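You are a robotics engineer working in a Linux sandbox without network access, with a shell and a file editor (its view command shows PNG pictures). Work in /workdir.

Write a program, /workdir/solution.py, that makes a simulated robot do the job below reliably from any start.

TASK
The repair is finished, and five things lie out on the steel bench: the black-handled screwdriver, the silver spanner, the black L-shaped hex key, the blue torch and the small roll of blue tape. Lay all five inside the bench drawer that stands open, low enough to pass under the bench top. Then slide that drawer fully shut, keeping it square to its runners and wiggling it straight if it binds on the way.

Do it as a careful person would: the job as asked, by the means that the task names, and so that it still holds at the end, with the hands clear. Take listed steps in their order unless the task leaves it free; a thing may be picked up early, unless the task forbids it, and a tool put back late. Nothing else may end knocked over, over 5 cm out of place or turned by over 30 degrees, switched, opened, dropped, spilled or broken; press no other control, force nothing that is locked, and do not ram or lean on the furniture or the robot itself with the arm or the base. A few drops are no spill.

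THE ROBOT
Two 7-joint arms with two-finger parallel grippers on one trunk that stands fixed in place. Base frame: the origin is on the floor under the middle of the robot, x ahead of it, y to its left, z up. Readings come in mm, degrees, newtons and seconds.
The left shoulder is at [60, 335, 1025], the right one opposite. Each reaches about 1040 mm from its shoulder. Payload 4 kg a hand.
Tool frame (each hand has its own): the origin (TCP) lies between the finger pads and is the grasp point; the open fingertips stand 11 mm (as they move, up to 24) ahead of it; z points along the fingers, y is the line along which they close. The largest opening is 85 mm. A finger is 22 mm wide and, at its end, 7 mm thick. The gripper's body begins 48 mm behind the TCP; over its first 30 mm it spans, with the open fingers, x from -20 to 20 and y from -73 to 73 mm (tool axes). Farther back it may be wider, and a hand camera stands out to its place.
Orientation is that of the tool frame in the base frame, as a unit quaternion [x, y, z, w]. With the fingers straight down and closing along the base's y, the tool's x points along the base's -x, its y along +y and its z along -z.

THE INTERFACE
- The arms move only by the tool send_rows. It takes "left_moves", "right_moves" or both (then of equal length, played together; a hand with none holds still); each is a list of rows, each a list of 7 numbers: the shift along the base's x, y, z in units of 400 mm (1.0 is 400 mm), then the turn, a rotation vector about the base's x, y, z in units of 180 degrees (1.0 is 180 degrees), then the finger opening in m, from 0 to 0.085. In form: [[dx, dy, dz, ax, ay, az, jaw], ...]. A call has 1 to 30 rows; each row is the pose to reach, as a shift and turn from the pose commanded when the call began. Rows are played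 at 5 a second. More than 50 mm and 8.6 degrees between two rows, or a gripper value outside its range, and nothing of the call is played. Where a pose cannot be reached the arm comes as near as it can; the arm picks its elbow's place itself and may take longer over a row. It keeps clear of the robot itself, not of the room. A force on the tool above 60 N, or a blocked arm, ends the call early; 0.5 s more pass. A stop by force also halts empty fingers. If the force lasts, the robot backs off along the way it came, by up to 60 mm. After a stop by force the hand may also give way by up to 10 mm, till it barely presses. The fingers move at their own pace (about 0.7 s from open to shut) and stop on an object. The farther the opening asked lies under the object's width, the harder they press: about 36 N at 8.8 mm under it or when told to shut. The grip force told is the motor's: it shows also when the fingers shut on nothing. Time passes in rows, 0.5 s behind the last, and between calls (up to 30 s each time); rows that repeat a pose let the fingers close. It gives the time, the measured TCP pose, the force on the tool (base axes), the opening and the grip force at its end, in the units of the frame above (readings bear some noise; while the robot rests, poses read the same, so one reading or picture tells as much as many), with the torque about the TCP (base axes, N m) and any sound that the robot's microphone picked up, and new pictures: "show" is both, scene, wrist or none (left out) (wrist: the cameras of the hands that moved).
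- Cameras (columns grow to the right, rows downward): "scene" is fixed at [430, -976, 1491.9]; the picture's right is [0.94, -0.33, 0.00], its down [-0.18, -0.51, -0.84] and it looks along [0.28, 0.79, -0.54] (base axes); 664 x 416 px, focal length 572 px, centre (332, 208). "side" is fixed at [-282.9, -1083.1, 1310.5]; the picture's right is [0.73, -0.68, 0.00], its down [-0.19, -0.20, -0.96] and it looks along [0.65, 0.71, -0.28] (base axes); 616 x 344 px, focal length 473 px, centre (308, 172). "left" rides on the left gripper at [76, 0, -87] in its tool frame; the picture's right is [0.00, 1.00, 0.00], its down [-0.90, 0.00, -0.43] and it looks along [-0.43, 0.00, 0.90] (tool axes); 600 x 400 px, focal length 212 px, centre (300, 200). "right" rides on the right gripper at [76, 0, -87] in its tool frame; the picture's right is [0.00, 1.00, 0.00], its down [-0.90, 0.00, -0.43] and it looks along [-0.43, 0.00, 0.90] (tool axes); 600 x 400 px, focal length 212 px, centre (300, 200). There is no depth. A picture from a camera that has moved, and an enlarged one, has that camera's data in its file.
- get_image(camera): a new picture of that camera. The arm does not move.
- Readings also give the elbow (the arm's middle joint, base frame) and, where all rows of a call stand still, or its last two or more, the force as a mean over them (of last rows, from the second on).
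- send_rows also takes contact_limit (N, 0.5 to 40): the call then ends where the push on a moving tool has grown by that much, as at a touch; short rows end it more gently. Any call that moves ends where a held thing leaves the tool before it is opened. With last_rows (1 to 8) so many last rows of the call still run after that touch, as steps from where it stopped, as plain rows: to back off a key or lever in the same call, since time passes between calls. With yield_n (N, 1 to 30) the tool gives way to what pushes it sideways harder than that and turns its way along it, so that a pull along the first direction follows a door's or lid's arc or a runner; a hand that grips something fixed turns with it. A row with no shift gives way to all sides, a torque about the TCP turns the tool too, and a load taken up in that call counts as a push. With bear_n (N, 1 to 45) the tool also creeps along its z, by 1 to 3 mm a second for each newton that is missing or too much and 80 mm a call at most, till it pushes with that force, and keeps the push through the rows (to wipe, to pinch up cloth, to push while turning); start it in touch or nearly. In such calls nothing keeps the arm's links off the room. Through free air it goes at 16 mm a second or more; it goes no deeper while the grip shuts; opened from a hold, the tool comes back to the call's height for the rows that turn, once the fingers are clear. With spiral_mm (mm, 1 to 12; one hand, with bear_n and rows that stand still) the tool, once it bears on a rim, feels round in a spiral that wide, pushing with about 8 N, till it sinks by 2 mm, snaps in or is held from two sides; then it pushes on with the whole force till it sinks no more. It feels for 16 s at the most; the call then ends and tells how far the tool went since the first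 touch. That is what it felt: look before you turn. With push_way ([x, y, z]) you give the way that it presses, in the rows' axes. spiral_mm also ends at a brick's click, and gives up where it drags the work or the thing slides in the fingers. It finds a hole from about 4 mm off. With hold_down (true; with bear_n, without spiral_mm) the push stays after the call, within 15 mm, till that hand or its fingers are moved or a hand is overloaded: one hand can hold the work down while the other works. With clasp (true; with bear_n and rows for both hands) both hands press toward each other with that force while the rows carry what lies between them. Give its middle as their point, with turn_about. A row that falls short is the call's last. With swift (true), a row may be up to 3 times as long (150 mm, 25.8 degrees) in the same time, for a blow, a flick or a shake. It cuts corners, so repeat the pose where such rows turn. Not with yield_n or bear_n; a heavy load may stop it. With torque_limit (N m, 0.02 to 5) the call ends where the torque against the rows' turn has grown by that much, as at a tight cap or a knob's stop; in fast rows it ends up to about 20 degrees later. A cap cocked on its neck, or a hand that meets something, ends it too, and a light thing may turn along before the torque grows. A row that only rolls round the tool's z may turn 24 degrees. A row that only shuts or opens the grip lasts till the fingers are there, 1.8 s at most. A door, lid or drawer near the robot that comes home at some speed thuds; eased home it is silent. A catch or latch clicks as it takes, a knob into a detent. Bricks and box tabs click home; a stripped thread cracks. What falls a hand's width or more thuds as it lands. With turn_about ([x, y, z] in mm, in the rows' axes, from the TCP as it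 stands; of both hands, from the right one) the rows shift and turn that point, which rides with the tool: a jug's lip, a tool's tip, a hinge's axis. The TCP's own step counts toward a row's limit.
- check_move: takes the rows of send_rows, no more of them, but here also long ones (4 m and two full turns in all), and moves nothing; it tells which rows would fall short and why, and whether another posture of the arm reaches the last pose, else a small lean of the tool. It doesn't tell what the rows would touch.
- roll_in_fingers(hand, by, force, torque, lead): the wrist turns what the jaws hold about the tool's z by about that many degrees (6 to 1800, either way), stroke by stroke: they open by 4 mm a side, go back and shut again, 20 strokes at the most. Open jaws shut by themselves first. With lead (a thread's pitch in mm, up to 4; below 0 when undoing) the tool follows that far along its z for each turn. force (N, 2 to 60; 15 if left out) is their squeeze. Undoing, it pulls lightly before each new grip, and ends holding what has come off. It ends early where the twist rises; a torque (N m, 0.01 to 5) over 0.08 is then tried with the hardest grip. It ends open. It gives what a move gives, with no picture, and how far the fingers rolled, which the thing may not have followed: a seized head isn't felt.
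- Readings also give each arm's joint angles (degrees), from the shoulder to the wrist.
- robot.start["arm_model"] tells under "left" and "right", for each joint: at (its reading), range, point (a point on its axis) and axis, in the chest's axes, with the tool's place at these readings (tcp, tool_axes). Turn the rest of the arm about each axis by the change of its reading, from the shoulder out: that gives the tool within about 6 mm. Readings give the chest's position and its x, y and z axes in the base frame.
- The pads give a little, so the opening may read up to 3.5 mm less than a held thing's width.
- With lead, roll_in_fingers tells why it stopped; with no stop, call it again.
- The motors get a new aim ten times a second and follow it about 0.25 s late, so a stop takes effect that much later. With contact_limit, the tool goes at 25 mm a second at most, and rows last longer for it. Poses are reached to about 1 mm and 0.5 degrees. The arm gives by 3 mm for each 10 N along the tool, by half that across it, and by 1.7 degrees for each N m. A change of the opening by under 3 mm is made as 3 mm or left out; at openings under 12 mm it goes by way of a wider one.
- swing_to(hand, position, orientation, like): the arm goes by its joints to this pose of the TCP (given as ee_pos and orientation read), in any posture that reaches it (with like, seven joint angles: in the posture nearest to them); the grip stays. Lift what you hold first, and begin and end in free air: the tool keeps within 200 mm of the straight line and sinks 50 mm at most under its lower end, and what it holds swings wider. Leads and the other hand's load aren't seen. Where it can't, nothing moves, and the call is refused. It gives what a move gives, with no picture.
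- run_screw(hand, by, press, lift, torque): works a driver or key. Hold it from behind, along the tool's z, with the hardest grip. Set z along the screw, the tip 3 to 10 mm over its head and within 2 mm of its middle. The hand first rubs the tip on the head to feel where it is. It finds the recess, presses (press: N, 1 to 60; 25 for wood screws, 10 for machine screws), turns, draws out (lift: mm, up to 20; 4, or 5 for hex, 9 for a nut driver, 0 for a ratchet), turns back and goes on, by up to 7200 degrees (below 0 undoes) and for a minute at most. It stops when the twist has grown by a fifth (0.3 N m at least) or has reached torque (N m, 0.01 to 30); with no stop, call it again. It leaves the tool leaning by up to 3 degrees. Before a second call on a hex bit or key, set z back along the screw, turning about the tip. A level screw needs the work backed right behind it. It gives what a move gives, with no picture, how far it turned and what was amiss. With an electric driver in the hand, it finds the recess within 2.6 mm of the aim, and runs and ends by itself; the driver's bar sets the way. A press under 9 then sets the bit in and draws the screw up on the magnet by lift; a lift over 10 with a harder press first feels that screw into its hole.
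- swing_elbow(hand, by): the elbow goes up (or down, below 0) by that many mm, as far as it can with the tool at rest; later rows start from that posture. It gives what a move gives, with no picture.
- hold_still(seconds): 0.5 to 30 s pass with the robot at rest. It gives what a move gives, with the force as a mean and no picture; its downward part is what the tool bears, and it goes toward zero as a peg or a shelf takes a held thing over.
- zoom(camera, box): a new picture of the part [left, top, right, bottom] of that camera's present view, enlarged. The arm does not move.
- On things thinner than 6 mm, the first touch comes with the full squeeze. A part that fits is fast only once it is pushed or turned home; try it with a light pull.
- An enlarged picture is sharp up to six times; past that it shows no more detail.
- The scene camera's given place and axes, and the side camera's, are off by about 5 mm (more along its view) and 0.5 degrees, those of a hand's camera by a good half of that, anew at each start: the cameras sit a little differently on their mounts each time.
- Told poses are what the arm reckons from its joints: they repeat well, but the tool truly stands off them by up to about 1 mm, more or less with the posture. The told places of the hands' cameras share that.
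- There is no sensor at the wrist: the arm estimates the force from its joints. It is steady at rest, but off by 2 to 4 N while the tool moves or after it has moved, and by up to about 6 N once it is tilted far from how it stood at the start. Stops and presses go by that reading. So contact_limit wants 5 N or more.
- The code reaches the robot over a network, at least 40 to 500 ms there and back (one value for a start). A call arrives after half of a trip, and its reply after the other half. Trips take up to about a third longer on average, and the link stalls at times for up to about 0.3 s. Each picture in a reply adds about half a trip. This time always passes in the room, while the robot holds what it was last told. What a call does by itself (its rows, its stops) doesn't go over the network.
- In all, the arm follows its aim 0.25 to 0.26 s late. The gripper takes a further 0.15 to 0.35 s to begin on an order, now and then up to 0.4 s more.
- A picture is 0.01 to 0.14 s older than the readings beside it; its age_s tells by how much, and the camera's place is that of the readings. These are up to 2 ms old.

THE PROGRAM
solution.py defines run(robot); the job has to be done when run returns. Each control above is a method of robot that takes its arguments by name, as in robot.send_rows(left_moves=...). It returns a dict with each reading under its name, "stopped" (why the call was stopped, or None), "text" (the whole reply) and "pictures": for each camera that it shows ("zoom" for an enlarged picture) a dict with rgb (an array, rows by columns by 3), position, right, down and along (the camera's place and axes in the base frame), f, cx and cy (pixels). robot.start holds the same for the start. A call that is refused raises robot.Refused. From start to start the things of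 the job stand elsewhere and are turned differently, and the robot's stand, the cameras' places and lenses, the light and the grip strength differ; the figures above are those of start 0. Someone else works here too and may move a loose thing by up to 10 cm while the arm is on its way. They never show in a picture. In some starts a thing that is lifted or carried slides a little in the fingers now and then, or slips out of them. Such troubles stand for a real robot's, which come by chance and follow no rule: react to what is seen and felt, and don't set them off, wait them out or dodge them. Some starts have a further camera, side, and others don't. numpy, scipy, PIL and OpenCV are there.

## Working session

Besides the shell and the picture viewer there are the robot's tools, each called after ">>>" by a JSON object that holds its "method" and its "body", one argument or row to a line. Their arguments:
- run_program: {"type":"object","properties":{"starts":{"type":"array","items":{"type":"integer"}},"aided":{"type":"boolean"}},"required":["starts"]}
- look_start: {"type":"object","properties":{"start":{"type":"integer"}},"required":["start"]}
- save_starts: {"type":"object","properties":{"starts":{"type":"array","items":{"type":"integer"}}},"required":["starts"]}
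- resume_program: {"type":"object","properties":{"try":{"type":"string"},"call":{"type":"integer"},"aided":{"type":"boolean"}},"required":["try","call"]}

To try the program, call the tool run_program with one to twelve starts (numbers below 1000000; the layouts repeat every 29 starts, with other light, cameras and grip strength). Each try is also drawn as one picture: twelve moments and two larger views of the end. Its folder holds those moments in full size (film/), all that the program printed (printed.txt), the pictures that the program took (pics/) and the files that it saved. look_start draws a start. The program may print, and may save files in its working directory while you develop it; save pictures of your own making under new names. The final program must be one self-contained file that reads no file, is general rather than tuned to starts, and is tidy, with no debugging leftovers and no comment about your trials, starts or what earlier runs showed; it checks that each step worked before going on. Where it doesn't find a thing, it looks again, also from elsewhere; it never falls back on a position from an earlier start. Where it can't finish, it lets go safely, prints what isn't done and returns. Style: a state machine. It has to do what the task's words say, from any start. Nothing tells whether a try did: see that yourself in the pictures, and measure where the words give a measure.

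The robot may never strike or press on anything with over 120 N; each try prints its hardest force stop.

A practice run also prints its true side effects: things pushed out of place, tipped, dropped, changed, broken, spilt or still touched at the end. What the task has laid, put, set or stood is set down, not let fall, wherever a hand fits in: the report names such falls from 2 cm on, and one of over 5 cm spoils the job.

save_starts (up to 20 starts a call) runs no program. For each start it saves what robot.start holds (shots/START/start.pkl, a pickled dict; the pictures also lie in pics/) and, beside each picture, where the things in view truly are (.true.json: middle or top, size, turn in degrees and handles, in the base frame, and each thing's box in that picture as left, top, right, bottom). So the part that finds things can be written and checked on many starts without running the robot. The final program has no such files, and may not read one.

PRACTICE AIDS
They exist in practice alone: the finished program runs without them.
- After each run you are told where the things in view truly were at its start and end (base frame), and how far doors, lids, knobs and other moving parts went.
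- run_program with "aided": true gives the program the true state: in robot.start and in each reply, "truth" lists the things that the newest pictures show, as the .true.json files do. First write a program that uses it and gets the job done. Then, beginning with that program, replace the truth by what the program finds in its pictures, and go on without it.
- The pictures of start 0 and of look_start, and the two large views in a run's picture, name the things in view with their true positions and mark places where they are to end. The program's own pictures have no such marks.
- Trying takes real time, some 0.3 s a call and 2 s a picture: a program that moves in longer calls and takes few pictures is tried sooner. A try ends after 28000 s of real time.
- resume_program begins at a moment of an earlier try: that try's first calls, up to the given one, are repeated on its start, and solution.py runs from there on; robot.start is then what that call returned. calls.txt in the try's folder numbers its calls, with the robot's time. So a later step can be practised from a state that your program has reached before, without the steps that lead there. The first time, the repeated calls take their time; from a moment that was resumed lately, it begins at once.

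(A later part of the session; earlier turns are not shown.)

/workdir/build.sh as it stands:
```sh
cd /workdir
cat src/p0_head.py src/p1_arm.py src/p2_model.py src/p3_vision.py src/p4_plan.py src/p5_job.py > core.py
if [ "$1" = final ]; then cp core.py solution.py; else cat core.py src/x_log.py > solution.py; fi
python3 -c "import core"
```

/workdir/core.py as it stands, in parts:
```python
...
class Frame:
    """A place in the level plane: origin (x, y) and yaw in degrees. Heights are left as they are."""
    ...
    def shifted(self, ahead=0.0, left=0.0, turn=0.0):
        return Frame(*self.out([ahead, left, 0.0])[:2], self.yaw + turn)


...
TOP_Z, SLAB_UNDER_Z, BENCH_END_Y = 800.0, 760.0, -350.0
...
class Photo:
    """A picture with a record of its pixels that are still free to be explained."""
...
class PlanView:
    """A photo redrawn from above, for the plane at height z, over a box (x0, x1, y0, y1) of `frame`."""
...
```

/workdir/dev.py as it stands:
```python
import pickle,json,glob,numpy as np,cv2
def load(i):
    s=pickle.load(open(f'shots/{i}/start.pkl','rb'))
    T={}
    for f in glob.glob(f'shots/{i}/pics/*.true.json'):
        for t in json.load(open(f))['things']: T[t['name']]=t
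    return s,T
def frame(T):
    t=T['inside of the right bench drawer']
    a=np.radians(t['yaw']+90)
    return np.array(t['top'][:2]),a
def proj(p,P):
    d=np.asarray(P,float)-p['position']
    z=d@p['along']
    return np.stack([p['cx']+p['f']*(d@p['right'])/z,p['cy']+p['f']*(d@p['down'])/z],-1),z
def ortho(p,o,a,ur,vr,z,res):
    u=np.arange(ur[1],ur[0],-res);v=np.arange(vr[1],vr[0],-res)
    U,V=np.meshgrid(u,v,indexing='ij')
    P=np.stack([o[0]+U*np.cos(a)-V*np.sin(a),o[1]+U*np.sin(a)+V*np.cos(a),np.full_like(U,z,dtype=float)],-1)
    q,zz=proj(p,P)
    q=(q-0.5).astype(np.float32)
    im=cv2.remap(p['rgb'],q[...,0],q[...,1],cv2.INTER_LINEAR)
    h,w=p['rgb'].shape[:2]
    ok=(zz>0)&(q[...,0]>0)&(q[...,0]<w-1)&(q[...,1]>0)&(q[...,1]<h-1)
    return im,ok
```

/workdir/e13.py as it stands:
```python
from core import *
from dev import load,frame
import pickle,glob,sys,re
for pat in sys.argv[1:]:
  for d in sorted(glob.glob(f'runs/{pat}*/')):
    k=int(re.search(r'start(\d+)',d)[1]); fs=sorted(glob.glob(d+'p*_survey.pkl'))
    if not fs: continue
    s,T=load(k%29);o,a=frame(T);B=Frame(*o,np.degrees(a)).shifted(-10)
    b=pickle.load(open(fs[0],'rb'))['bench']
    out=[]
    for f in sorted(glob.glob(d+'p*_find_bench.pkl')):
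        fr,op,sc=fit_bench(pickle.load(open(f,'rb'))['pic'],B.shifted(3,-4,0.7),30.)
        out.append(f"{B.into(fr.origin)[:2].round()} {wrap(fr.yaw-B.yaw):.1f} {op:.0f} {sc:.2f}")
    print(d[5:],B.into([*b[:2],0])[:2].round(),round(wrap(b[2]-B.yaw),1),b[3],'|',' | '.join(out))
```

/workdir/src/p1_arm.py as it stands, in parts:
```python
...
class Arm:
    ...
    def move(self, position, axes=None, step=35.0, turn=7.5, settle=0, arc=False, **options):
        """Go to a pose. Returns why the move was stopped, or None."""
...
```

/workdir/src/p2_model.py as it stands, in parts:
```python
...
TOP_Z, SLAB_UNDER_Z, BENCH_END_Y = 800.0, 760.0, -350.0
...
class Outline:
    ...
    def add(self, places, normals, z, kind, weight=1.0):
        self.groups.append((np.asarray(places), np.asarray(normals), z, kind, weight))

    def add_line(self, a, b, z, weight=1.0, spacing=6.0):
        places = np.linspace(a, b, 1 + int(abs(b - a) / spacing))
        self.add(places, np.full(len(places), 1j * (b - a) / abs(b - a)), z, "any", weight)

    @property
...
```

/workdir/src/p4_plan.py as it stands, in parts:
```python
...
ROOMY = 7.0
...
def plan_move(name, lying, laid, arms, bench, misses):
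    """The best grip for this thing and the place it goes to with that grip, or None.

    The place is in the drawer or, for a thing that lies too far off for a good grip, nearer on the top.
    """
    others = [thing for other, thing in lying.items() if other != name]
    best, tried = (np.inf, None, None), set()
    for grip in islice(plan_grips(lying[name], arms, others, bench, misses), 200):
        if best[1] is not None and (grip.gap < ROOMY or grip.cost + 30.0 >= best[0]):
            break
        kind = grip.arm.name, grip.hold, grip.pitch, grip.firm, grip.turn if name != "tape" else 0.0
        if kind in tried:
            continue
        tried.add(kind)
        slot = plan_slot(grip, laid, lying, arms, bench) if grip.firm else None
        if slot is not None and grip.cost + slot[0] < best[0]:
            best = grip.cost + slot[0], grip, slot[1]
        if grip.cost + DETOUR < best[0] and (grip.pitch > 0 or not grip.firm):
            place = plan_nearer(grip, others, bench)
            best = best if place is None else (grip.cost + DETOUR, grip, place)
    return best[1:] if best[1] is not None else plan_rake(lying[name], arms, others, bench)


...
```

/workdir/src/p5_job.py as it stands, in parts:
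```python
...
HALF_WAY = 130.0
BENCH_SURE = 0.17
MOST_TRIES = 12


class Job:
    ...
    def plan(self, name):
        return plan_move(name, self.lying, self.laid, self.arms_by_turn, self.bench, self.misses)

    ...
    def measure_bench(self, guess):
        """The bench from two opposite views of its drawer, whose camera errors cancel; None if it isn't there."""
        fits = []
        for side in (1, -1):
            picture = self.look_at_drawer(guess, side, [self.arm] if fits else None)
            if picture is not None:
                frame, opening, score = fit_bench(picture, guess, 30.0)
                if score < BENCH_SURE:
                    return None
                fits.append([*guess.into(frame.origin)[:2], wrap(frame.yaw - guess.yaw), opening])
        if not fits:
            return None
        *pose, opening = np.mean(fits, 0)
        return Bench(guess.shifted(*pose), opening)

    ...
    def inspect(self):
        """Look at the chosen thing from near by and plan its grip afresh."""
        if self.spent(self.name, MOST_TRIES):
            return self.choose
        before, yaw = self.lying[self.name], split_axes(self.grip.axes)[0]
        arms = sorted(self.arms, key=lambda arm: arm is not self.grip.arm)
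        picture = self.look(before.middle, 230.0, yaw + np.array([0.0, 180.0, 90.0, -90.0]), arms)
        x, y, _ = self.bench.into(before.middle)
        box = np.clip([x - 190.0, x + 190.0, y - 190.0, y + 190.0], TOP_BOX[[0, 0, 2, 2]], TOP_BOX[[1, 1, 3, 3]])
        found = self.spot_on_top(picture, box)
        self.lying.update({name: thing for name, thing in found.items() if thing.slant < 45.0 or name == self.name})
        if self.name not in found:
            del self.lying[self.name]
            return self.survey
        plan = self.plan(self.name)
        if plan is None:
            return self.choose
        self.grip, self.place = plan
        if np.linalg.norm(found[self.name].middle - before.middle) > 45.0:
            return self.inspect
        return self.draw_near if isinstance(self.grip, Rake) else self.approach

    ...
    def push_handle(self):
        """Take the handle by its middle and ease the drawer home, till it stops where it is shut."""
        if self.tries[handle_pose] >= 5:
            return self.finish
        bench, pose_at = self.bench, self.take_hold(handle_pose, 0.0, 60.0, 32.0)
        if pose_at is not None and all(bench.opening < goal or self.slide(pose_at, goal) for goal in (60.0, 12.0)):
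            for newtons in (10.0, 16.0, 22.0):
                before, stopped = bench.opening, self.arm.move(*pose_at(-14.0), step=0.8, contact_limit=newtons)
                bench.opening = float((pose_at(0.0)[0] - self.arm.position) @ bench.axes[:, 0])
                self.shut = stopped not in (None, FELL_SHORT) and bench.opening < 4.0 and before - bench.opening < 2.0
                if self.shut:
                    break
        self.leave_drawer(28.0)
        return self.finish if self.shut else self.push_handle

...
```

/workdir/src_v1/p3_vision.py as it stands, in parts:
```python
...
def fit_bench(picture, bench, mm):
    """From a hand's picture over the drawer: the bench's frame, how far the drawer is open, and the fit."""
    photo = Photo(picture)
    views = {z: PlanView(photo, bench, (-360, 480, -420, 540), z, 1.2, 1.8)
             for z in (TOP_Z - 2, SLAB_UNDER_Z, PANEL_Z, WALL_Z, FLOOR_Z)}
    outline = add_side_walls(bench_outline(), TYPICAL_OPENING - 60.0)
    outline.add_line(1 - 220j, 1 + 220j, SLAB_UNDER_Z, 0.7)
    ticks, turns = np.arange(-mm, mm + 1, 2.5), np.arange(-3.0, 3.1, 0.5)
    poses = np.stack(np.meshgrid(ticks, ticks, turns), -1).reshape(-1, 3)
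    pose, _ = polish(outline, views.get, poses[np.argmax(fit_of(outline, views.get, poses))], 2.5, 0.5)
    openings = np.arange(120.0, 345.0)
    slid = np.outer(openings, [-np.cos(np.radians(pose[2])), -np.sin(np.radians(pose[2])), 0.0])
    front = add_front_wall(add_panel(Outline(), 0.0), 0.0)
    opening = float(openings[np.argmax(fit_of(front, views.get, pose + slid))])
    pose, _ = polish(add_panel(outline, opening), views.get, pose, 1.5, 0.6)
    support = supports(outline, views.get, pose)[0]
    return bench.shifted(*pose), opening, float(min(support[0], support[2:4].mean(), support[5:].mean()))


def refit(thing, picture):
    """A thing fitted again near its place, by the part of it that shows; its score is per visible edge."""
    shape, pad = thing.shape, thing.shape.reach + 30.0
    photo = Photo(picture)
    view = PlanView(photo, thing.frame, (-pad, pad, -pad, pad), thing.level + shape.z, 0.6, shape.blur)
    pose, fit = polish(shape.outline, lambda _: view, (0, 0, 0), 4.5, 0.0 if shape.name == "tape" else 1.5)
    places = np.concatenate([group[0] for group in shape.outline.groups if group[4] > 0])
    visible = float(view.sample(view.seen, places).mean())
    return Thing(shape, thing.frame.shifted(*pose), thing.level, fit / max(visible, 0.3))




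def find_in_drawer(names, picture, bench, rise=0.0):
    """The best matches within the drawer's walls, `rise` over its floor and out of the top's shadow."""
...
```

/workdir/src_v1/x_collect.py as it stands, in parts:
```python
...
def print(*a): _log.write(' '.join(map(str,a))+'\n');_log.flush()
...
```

View /workdir/v/a.png

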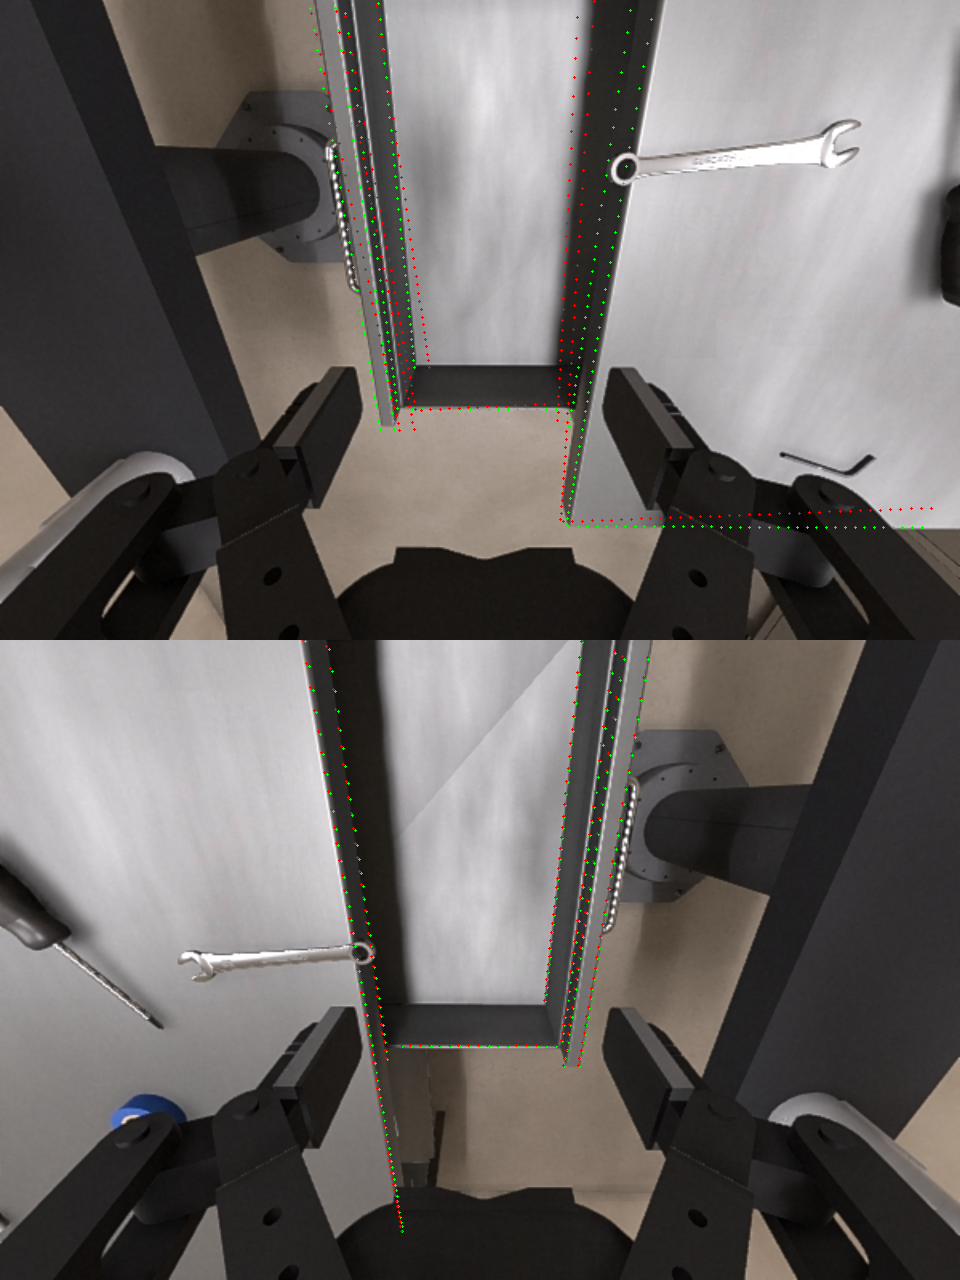

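```bash
cd /workdir && cat > e15.py <<'EOF'
from core import *
from dev import load,frame
import pickle,glob,sys,re
for f in sorted(glob.glob('runs/*/p*_find_bench.pkl'))[::2]:
    k=int(re.search(r'start(\d+)',f)[1])
    s,T=load(k%29);o,an=frame(T);B=Frame(*o,np.degrees(an)).shifted(-10)
    pic=pickle.load(open(f,'rb'))['pic']
    ph=Photo(pic)
    v=PlanView(ph,B,(-100,100,-200,200),TOP_Z-2,1.2,1.8)
    prof=(v.light*v.seen).sum(0)/np.maximum(v.seen.sum(0),1)
    print(f[5:24],np.exp(prof[[25,42,58,66,75,79,81,83,85,87,91,100,125]]).round()-15)
EOF
python3 e15.py | awk 'NR%2==0'
```

```text
010_start0/p004_fin [135. 121.  28.  26.  36.  35.  51. 102. 179. 168. 165. 165. 161.]
010_start2/p004_fin [161. 147.  38.  35.  46.  44.  81. 184. 211. 210. 208. 205. 197.]
010_start4/p005_fin [148. 141.  35.  34.  42.  41.  41.  39.  72. 154. 194. 191. 179.]
011_start0/p004_fin [135. 122.  28.  26.  36.  35.  51. 101. 179. 168. 166. 165. 160.]
011_start11/p005_fi [142. 137.  33.  30.  42.  39.  39.  40.  73. 177. 183. 180. 154.]
011_start6/p005_fin [132. 125.  29.  26.  34.  35.  35.  39.  71. 152. 173. 171. 162.]
011_start8/p005_fin [161. 145.  36.  35.  44.  44.  44.  63. 123. 217. 204. 201. 191.]
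012_start13/p005_fi [139. 136.  32.  29.  40.  38.  38.  38.  69. 154. 183. 180. 173.]
012_start17/p004_fi [125. 114.  28.  18.  28.  34.  35.  33.  39.  68. 149. 156. 149.]
012_start6/p005_fin [132. 124.  29.  27.  34.  35.  35.  39.  70. 151. 173. 171. 162.]
028_start1/p004_fin [148. 141.  33.  30.  42.  40.  45.  79. 186. 190. 187. 183. 172.]
028_start16/p006_fi [145. 134.  32.  31.  40.  40.  41.  45.  76. 180. 189. 189. 182.]
028_start22/p005_fi [143. 138.  33.  30.  32.  39.  39.  39.  61. 126. 186. 183. 176.]
028_start25/p004_fi [151. 123.  33.  22.  40.  40.  45.  79. 196. 191. 192. 190. 180.]
```

```bash
cd /workdir && python3 - <<'EOF'
import re
p='src/p2_model.py'; s=open(p).read()
s=s.replace('''    def add_line(self, a, b, z, weight=1.0, spacing=6.0):
        places = np.linspace(a, b, 1 + int(abs(b - a) / spacing))
        self.add(places, np.full(len(places), 1j * (b - a) / abs(b - a)), z, "any", weight)
''','''    def add_line(self, a, b, z, weight=1.0, spacing=6.0, kind="any"):
        places = np.linspace(a, b, 1 + int(abs(b - a) / spacing))
        self.add(places, np.full(len(places), 1j * (b - a) / abs(b - a)), z, kind, weight)
''')
open(p,'w').write(s)
p='src/p3_vision.py'; s=open(p).read()
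s=s.replace('''    outline.add_line(1 - 220j, 1 + 220j, SLAB_UNDER_Z, 0.7)
''','''    outline.add_line(1 - 220j, 1 + 220j, SLAB_UNDER_Z, 0.7)
    outline.add_line(2 + 250j, 2 - 250j, TOP_Z - 2, 1.0, kind="dark")
''')
s=s.replace('''float(min(support[0], support[2:4].mean(), support[5:].mean()))''','''float(min(support[0], support[2:4].mean(), support[5], support[6:].mean()))''')
s=s.replace('''fit / max(visible, 0.3))




def''','''fit / max(visible, 0.3))


def''')
open(p,'w').write(s)
EOF
sh build.sh; python3 e13.py 010 011 012 028
```

```text
010_start0/ [-2. -0.] -0.3 255.0 | [-4. -1.] -0.3 254 0.29 | [-1. -1.] 0.1 256 0.30
010_start1/ [-2. -1.] -0.3 256.0 | [-3.  1.] -0.5 256 0.36 | [-2. -3.] -0.0 256 0.42
010_start2/ [-2.  0.] 0.4 256.5 | [-4.  2.] -0.2 257 0.36 | [ 1. -1.] 0.8 256 0.35
010_start3/ [-1. -0.] -0.1 258.0 | [-2.  4.] -0.1 258 0.30 | [-1. -2.] 0.2 258 0.30
010_start4/ [-0.  4.] 0.6 257.0 | [2. 6.] 0.3 258 0.30 | [-2.  3.] 1.0 256 0.34
010_start5/ [0. 1.] 0.0 256.5 | [-1.  8.] 0.1 257 0.30 | [ 1. -4.] -0.3 256 0.30
011_start0/ [-2.  0.] 0.3 255.0 | [-3.  4.] -0.2 255 0.29 | [-1. -2.] 0.7 255 0.36
011_start10/ [0. 0.] 0.1 263.0 | [ 0. -5.] -0.3 263 0.33 | [0. 4.] 0.6 263 0.42
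011_start11/ [-2.  2.] -0.3 257.0 | [-0.  2.] -0.4 257 0.34 | [-4.  2.] 0.1 257 0.45
011_start12/ [1. 4.] 0.5 261.0 | [ 1. -1.] 0.1 262 0.29 | [2. 0.] 0.4 262 0.29
011_start6/ [-0. -1.] 0.0 259.0 | [ 0. -2.] -0.4 259 0.30 | [-0.  3.] 0.7 258 0.36
011_start7/ [2. 0.] 0.2 260.0 | [ 2. -4.] -0.3 260 0.33 | [1. 2.] 0.4 260 0.26
011_start8/ [-1.  2.] 0.6 257.0 | [0. 5.] 0.3 258 0.30 | [-4. -0.] 1.0 255 0.37
011_start9/ [1. 3.] 0.9 258.0 | [-0. -2.] 0.5 259 0.30 | [1. 9.] 0.7 257 0.30
012_start13/ [0. 1.] -0.1 259.5 | [ 0. -6.] -0.5 260 0.38 | [ 1. 10.] 0.3 260 0.43
012_start14/ [-1.  1.] -0.0 259.0 | [1. 1.] -0.6 259 0.30 | [-3.  2.] 0.7 258 0.35
012_start17/ [1. 2.] 0.2 260.5 | [ 3. -1.] -0.4 261 0.28 | [-0.  2.] 0.7 260 0.30
012_start18/ [1. 0.] 0.2 260.5 | [-1. -3.] -0.1 261 0.30 | [3. 6.] 0.6 260 0.29
012_start6/ [-0. -1.] 0.1 258.5 | [ 0. -2.] -0.1 259 0.30 | [-1.  3.] 0.6 258 0.38
012_start9/ [0. 3.] 1.0 258.0 | [-1. -2.] 0.6 259 0.30 | [2. 8.] 0.5 258 0.30
028_start1/ [-2.  0.] -0.2 256.5 | [-3. -1.] -0.5 256 0.39 | [-1. -4.] 0.2 256 0.42
028_start10/ [0. 1.] 0.3 263.0 | [-0. -4.] -0.3 263 0.31 | [0. 4.] 0.5 263 0.41
028_start16/ [0. 1.] 0.7 258.0 | [ 0. -1.] 0.5 258 0.27 | [-1.  2.] 0.8 257 0.26
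028_start21/ [-13.   4.] 1.7 241.0 | [5. 4.] -0.2 261 0.28 | [ 2. -1.] 0.0 260 0.27
028_start22/ [ 0. -1.] -0.2 259.0 | [ 1. -2.] -0.9 259 0.31 | [-1.  1.] 0.4 259 0.41
028_start23/ [1. 3.] 0.7 258.0 | [1. 7.] 0.1 259 0.30 | [-0. -4.] 0.5 257 0.29
028_start25/ [-1.  2.] -0.1 257.0 | [-2.  6.] 0.0 257 0.30 | [-0. -5.] 0.0 257 0.29
028_start26/ [-2. -1.] -0.4 258.5 | [1. 2.] 0.3 259 0.30 | [-4. -4.] 0.5 258 0.43
```

```bash
cd /workdir && python3 - <<'EOF'
p='src/p5_job.py'; s=open(p).read()
s=s.replace('''        """The bench from two opposite views of its drawer, whose camera errors cancel; None if it isn't there."""''',
'''        """The bench from two opposite views of its drawer, whose camera errors cancel; None unless both agree."""''')
s=s.replace('''        if not fits:
            return None
        *pose''','''        if not fits or (np.ptp(fits, axis=0) > VIEWS_AGREE).any():
            return None
        *pose''')
s=s.replace('''BENCH_SURE = 0.17
''','''BENCH_SURE = 0.17
VIEWS_AGREE = (10.0, 26.0, 2.5, 9.0)  # in the bench's x, y and yaw, and the drawer's opening
''')
s=s.replace('''        if plan is None:
            return self.choose
        self.grip, self.place = plan
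''','''        if plan is None or plan[0].gap < min(self.grip.gap, ROOMY) - 2.0:
            return self.choose
        self.grip, self.place = plan
''')
s=s.replace("self.arm.move(*pose_at(-14.0), step=0.8","self.arm.move(*pose_at(-20.0), step=0.8")
open(p,'w').write(s)
p='src/p4_plan.py'; s=open(p).read()
s=s.replace('''    """The best grip for this thing and the place it goes to with that grip, or None.

    The place is in the drawer or, for a thing that lies too far off for a good grip, nearer on the top.
    """''','''    """The best grip for this thing, or failing that a rake, and the place it goes to; or None.

    The place is in the drawer or, for a thing that lies too far off for a firm grip, nearer on the top.
    """''')
open(p,'w').write(s)
EOF
sh build.sh; cat summ.py; cat show.sh
```

```text
import sys,glob,re
AB={'find_bench':'B','survey':'s','choose':'','inspect':'i','approach':'a','grasp':'g','carry':'c','set_down':'d','confirm':'k','recover':'R','take_stock':'K','report':'','put_back':'U','push_panel':'P','push_handle':'H','finish':'F','draw_near':'N'}
for d in sorted(glob.glob(f'runs/{sys.argv[1]}*/')):
    L=open(d+'log.txt').read().split('\n');seq='';nm=None;notes=[];st='';q=0
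    for l in L:
        if l.startswith('STATE'):
            w=l.split(' ',2);st=w[1];n=w[2][:2]
            if st=='inspect' and n!=nm: seq+=' '+n+':';nm=n
            seq+=AB.get(st,'<'+st+'>')
        elif 'MOVED' in l or 'REFUSED' in l or 'Traceback' in l or 'Error' in l: notes.append(st+l[:150])
        elif re.match(r'\s+\d+ t',l):
            m=re.search(r'q3 (\S+) (.*)',l);q=max(q,abs(float(m[1])));r=m[2].strip()
            if r and not ('TOUCH' in r and st in('grasp','push_handle') and 'thud' not in r): notes.append(f"{st}/{nm} "+re.sub(r'\s+',' ',re.sub(r' F .*q3 \S+','',l)).replace('send_ ','')[:150].replace('; the commanded pose now lies on',''))
    print(d[5:],seq,'q3',q)
    for n in notes[:int(sys.argv[2]) if len(sys.argv)>2 else 8]: print('     ',n)
# show.sh rundir from to
awk -v a=$2 -v b=$3 '{ if ($1 ~ /^[0-9]+$/) n=$1; if (n>=a && n<=b) print }' runs/$1/log.txt | sed 's/send_//; s/  */ /g; s/; the commanded.*//' | cut -c1-${4:-170}
```

>>> {"method": "run_program", "body": {
  "starts": [19,24,28,21,15,20,27,17],
  "aided": true
}}

```text
start 19: the program ran to its end; ended at 441 s after 184 calls; force stops 0; side effects: none; picture: runs/029_start19/film.png
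truly, at the start (base frame, mm): hex key middle [696.0, -17.0, 803.0], turned -94.0 degrees; inside of the right bench drawer top [520.0, 102.0, 639.0], turned -90.0 degrees; cross screwdriver middle [644.0, 521.0, 815.0], turned -60.0 degrees; spanner middle [595.0, 129.0, 804.0], turned -72.0 degrees; insulating tape middle [856.0, 362.0, 809.0], turned 76.0 degrees; torch middle [721.0, -143.0, 822.0], turned 148.0 degrees; right bench drawer middle [418.0, 102.0, 673.0], slid to 260.0 (shut 0.0, open 340.0)
truly, at the end (base frame, mm): hex key middle [710.0, 153.0, 642.0], turned -91.0 degrees; cross screwdriver middle [651.0, 188.0, 654.0], turned -86.0 degrees; spanner middle [696.0, -4.0, 643.0], turned -89.0 degrees; insulating tape middle [714.0, 246.0, 648.0], turned 15.0 degrees; torch middle [642.0, 5.0, 661.0], turned -89.0 degrees; right bench drawer middle [678.0, 102.0, 673.0], slid to -0.0 (shut 0.0, open 340.0)
truly, parts that move: right bench drawer slides from 0 (shut) to 340 (open) mm: 260 at the start, -0 to 260 on the way, -0 at the end; tare button slides from 0 (shut) to 2 (open) mm: -0 at the start, -0 to -0 on the way, -0 at the end
All five things are in the drawer and it is shut.

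start 24: the program ran to its end; ended at 394 s after 169 calls; force stops 0; side effects: none; picture: runs/029_start24/film.png
truly, at the start (base frame, mm): hex key middle [751.0, -185.0, 803.0], turned 172.0 degrees; inside of the right bench drawer top [470.0, -48.0, 639.0], turned -90.0 degrees; cross screwdriver middle [584.0, 286.0, 815.0], turned 54.0 degrees; spanner middle [507.0, -134.0, 804.0], turned 84.0 degrees; insulating tape middle [859.0, 185.0, 809.0], turned 170.0 degrees; torch middle [843.0, -4.0, 822.0], turned 151.0 degrees; right bench drawer middle [368.0, -48.0, 673.0], slid to 260.0 (shut 0.0, open 340.0)
truly, at the end (base frame, mm): hex key middle [654.0, -187.0, 642.0], turned -91.0 degrees; cross screwdriver middle [592.0, -143.0, 654.0], turned -94.0 degrees; spanner middle [641.0, -30.0, 643.0], turned 91.0 degrees; insulating tape middle [656.0, 111.0, 648.0], turned -129.0 degrees; torch middle [601.0, 66.0, 661.0], turned 90.0 degrees; right bench drawer middle [628.0, -48.0, 673.0], slid to -0.0 (shut 0.0, open 340.0)
truly, parts that move: right bench drawer slides from 0 (shut) to 340 (open) mm: 260 at the start, -0 to 260 on the way, -0 at the end; tare button slides from 0 (shut) to 2 (open) mm: -0 at the start, -0 to -0 on the way, -0 at the end
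All five things are in the drawer and it is shut.

start 28: the program ran to its end; ended at 392 s after 155 calls; force stops 0; side effects: none; picture: runs/029_start28/film.png
truly, at the start (base frame, mm): hex key middle [565.0, -255.0, 803.0], turned -29.0 degrees; inside of the right bench drawer top [470.0, -48.0, 639.0], turned -90.0 degrees; cross screwdriver middle [518.0, 322.0, 815.0], turned -51.0 degrees; spanner middle [679.0, -100.0, 804.0], turned 72.0 degrees; insulating tape middle [564.0, 112.0, 809.0], turned 165.0 degrees; torch middle [759.0, -296.0, 822.0], turned -161.0 degrees; right bench drawer middle [368.0, -48.0, 673.0], slid to 260.0 (shut 0.0, open 340.0)
truly, at the end (base frame, mm): hex key middle [663.0, -189.0, 642.0], turned -90.0 degrees; cross screwdriver middle [596.0, -146.0, 654.0], turned -89.0 degrees; spanner middle [647.0, -33.0, 643.0], turned 91.0 degrees; insulating tape middle [642.0, 98.0, 648.0], turned 30.0 degrees; torch middle [588.0, 68.0, 661.0], turned -90.0 degrees; right bench drawer middle [628.0, -48.0, 673.0], slid to 0.0 (shut 0.0, open 340.0)
truly, parts that move: right bench drawer slides from 0 (shut) to 340 (open) mm: 260 at the start, 0 to 260 on the way, 0 at the end; tare button slides from 0 (shut) to 2 (open) mm: -0 at the start, -0 to -0 on the way, -0 at the end
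All five things are in the drawer and it is shut.

start 21: the program ran to its end; ended at 466 s after 207 calls; force stops 0; side effects: none; picture: runs/029_start21/film.png
truly, at the start (base frame, mm): hex key middle [875.0, -223.0, 803.0], turned -21.0 degrees; inside of the right bench drawer top [620.0, 2.0, 639.0], turned -90.0 degrees; cross screwdriver middle [853.0, 52.0, 815.0], turned 118.0 degrees; spanner middle [679.0, 68.0, 804.0], turned 6.0 degrees; insulating tape middle [864.0, 264.0, 809.0], turned -134.0 degrees; torch middle [720.0, -280.0, 822.0], turned 104.0 degrees; right bench drawer middle [518.0, 2.0, 673.0], slid to 260.0 (shut 0.0, open 340.0)
truly, at the end (base frame, mm): hex key middle [824.0, -140.0, 642.0], turned -135.0 degrees; cross screwdriver middle [746.0, 102.0, 654.0], turned 90.0 degrees; spanner middle [799.0, 28.0, 643.0], turned -89.0 degrees; insulating tape middle [807.0, 155.0, 648.0], turned -89.0 degrees; torch middle [747.0, -100.0, 661.0], turned -91.0 degrees; right bench drawer middle [778.0, 2.0, 673.0], slid to 0.0 (shut 0.0, open 340.0)
truly, parts that move: right bench drawer slides from 0 (shut) to 340 (open) mm: 260 at the start, -0 to 260 on the way, 0 at the end; tare button slides from 0 (shut) to 2 (open) mm: -0 at the start, -0 to -0 on the way, -0 at the end
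All five things are in the drawer and it is shut.

start 15: the program ran to its end; ended at 552 s after 238 calls; force stops 0; side effects: none; picture: runs/029_start15/film.png
truly, at the start (base frame, mm): hex key middle [765.0, -266.0, 803.0], turned -127.0 degrees; inside of the right bench drawer top [570.0, -48.0, 639.0], turned -90.0 degrees; cross screwdriver middle [835.0, 92.0, 815.0], turned 98.0 degrees; spanner middle [662.0, -68.0, 804.0], turned -85.0 degrees; insulating tape middle [946.0, 146.0, 809.0], turned 173.0 degrees; torch middle [940.0, -169.0, 822.0], turned 47.0 degrees; right bench drawer middle [468.0, -48.0, 673.0], slid to 260.0 (shut 0.0, open 340.0)
truly, at the end (base frame, mm): hex key middle [761.0, -186.0, 642.0], turned -90.0 degrees; cross screwdriver middle [698.0, -135.0, 654.0], turned 87.0 degrees; spanner middle [747.0, -30.0, 643.0], turned -89.0 degrees; insulating tape middle [740.0, 99.0, 648.0], turned 99.0 degrees; torch middle [682.0, 59.0, 661.0], turned 105.0 degrees; right bench drawer middle [728.0, -48.0, 673.0], slid to 0.0 (shut 0.0, open 340.0)
truly, parts that move: right bench drawer slides from 0 (shut) to 340 (open) mm: 260 at the start, -0 to 260 on the way, 0 at the end; left bench drawer slides from 0 (shut) to 340 (open) mm: 0 at the start, 0 to 0 on the way, 0 at the end
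All five things are in the drawer and it is shut.

start 20: the program ran to its end; ended at 455 s after 199 calls; force stops 0; side effects: none; picture: runs/029_start20/film.png
truly, at the start (base frame, mm): hex key middle [562.0, -278.0, 803.0], turned -148.0 degrees; inside of the right bench drawer top [470.0, -48.0, 639.0], turned -90.0 degrees; cross screwdriver middle [561.0, 182.0, 815.0], turned -157.0 degrees; spanner middle [487.0, -121.0, 804.0], turned -74.0 degrees; insulating tape middle [875.0, 114.0, 809.0], turned 147.0 degrees; torch middle [752.0, -55.0, 822.0], turned 167.0 degrees; right bench drawer middle [368.0, -48.0, 673.0], slid to 260.0 (shut 0.0, open 340.0)
truly, at the end (base frame, mm): hex key middle [662.0, -185.0, 642.0], turned -90.0 degrees; cross screwdriver middle [598.0, -130.0, 654.0], turned 90.0 degrees; spanner middle [648.0, -28.0, 643.0], turned -89.0 degrees; insulating tape middle [641.0, 105.0, 648.0], turned 74.0 degrees; torch middle [593.0, 45.0, 661.0], turned 106.0 degrees; right bench drawer middle [628.0, -48.0, 673.0], slid to -0.0 (shut 0.0, open 340.0)
truly, parts that move: right bench drawer slides from 0 (shut) to 340 (open) mm: 260 at the start, -0 to 260 on the way, -0 at the end; left bench drawer slides from 0 (shut) to 340 (open) mm: 0 at the start, 0 to 0 on the way, 0 at the end
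The hex key slipped out of the fingers.
All five things are in the drawer and it is shut.

start 27: the program ran to its end; ended at 354 s after 149 calls; force stops 0; side effects: none; picture: runs/029_start27/film.png
truly, at the start (base frame, mm): hex key middle [456.0, -672.0, 803.0], turned 23.0 degrees; inside of the right bench drawer top [546.0, -472.0, 639.0], turned -135.0 degrees; cross screwdriver middle [848.0, -421.0, 815.0], turned -31.0 degrees; spanner middle [675.0, -664.0, 804.0], turned 178.0 degrees; insulating tape middle [582.0, -561.0, 809.0], turned -165.0 degrees; torch middle [546.0, -850.0, 822.0], turned -150.0 degrees; right bench drawer middle [474.0, -400.0, 673.0], slid to 260.0 (shut 0.0, open 340.0)
truly, at the end (base frame, mm): hex key middle [557.0, -682.0, 642.0], turned 45.0 degrees; cross screwdriver middle [701.0, -496.0, 654.0], turned 45.0 degrees; spanner middle [738.0, -524.0, 643.0], turned -135.0 degrees; insulating tape middle [647.0, -626.0, 648.0], turned -30.0 degrees; torch middle [544.0, -642.0, 661.0], turned 59.0 degrees; right bench drawer middle [658.0, -584.0, 673.0], slid to 0.0 (shut 0.0, open 340.0)
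truly, parts that move: right bench drawer slides from 0 (shut) to 340 (open) mm: 260 at the start, 0 to 260 on the way, 0 at the end
All five things are in the drawer and it is shut.

start 17: the program ran to its end; ended at 611 s after 277 calls; force stops 0; side effects: none; picture: runs/029_start17/film.png
truly, at the start (base frame, mm): hex key middle [753.0, -133.0, 803.0], turned -57.0 degrees; inside of the right bench drawer top [670.0, 52.0, 639.0], turned -90.0 degrees; cross screwdriver middle [885.0, 419.0, 815.0], turned 8.0 degrees; spanner middle [707.0, 21.0, 804.0], turned 50.0 degrees; insulating tape middle [974.0, 234.0, 809.0], turned -139.0 degrees; torch middle [960.0, -95.0, 822.0], turned 53.0 degrees; right bench drawer middle [568.0, 52.0, 673.0], slid to 260.0 (shut 0.0, open 340.0)
truly, at the end (base frame, mm): hex key middle [832.0, -87.0, 642.0], turned 89.0 degrees; cross screwdriver middle [797.0, 137.0, 654.0], turned -90.0 degrees; spanner middle [846.0, 68.0, 643.0], turned 91.0 degrees; insulating tape middle [861.0, 194.0, 648.0], turned -18.0 degrees; torch middle [814.0, -28.0, 661.0], turned -92.0 degrees; right bench drawer middle [828.0, 52.0, 673.0], slid to 0.0 (shut 0.0, open 340.0)
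truly, parts that move: right bench drawer slides from 0 (shut) to 340 (open) mm: 260 at the start, 0 to 260 on the way, 0 at the end; tare button slides from 0 (shut) to 2 (open) mm: -0 at the start, -0 to -0 on the way, -0 at the end
The screwdriver slipped out of the fingers.
All five things are in the drawer and it is shut.
```

```bash
cd /workdir && python3 summ.py 029 5
```

```text
029_start15/ BBs sc:iagcdiagcdk sp:iagcdk he:iagcdk ta:iagcdiagcdk to:iagcdiagcdkKPPHHF q3 67.3
      push_handle/to  230 t530 l 20 10.0 [-11.9 -0.5 696.8] w 9.6 thud
029_start17/ Bs sc:iagcRsiagcdk sp:iagcdk he:iagcdk ta:iagcdiagcdk to:iagcdiagcUiagcdddkKsKPPHF q3 70.5
      carry/sc  22 t47 l 11 [138.9 214.5 872.8] w 0.0 row 10 (left hand): the held thing left the tool 
      put_back/to  177 t366 r 12 8.0 [ 55.6 -246.7 844.2] w 28.3 row 12 (right hand): TOUCH 
      put_back/to  178 t367 r 3 8.0 [ 55.2 -246.8 844.4] w 28.3 row 3 (right hand): TOUCH 
      set_down/to  198 t408 r 16 8.0 [-126. -125.8 684.4] w 28.1 row 16 (right hand): TOUCH 
      set_down/to  199 t409 r 3 8.0 [-126.3 -124.9 682.9] w 28.1 row 3 (right hand): TOUCH 
029_start19/ Bs sc:iagcdk sp:iagcdk he:iagcdk ta:iagcdiagcdk to:iagcdkKPPHF q3 69.2
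      set_down/to  144 t335 r 17 8.0 [-126.7 -109.5 679.4] w 29.6 row 17 (right hand): TOUCH 
      set_down/to  145 t336 r 2 8.0 [-126.2 -109.4 679.3] w 29.6 row 2 (right hand): TOUCH 
      push_handle/to  175 t419 l 20 10.0 [-11.8 0.2 696.6] w 10.0 thud
029_start20/ Bs sc:iagcdk sp:iagcdk he:iagcRsiagcdk ta:iagcdiagcdk to:iagcdkKPPHF q3 49.3
      carry/he  79 t188 r 6 [ 99.8 -130.4 838.7] w 0.0 row 6 (right hand): the held thing left the tool 
029_start21/ Bs sc:iagcdiagcdk sp:iagcdk he:iNi ta:iagcdk to:iagcdk he:iagcdiagcdkKPPHF q3 68.5
029_start24/ Bs sc:iagcdk sp:iagcdk he:iagcdk ta:iagcdk to:iagcdkKPPHF q3 60.4
029_start27/ Bs sc:iagcdk sp:iagcdk he:iagcdk ta:iagcdk to:iagcdkKPPHF q3 74.1
029_start28/ Bs sc:iagcdk sp:iagcdk he:iagcdk ta:iagcdk to:iagcdkKPPHF q3 48.5
```

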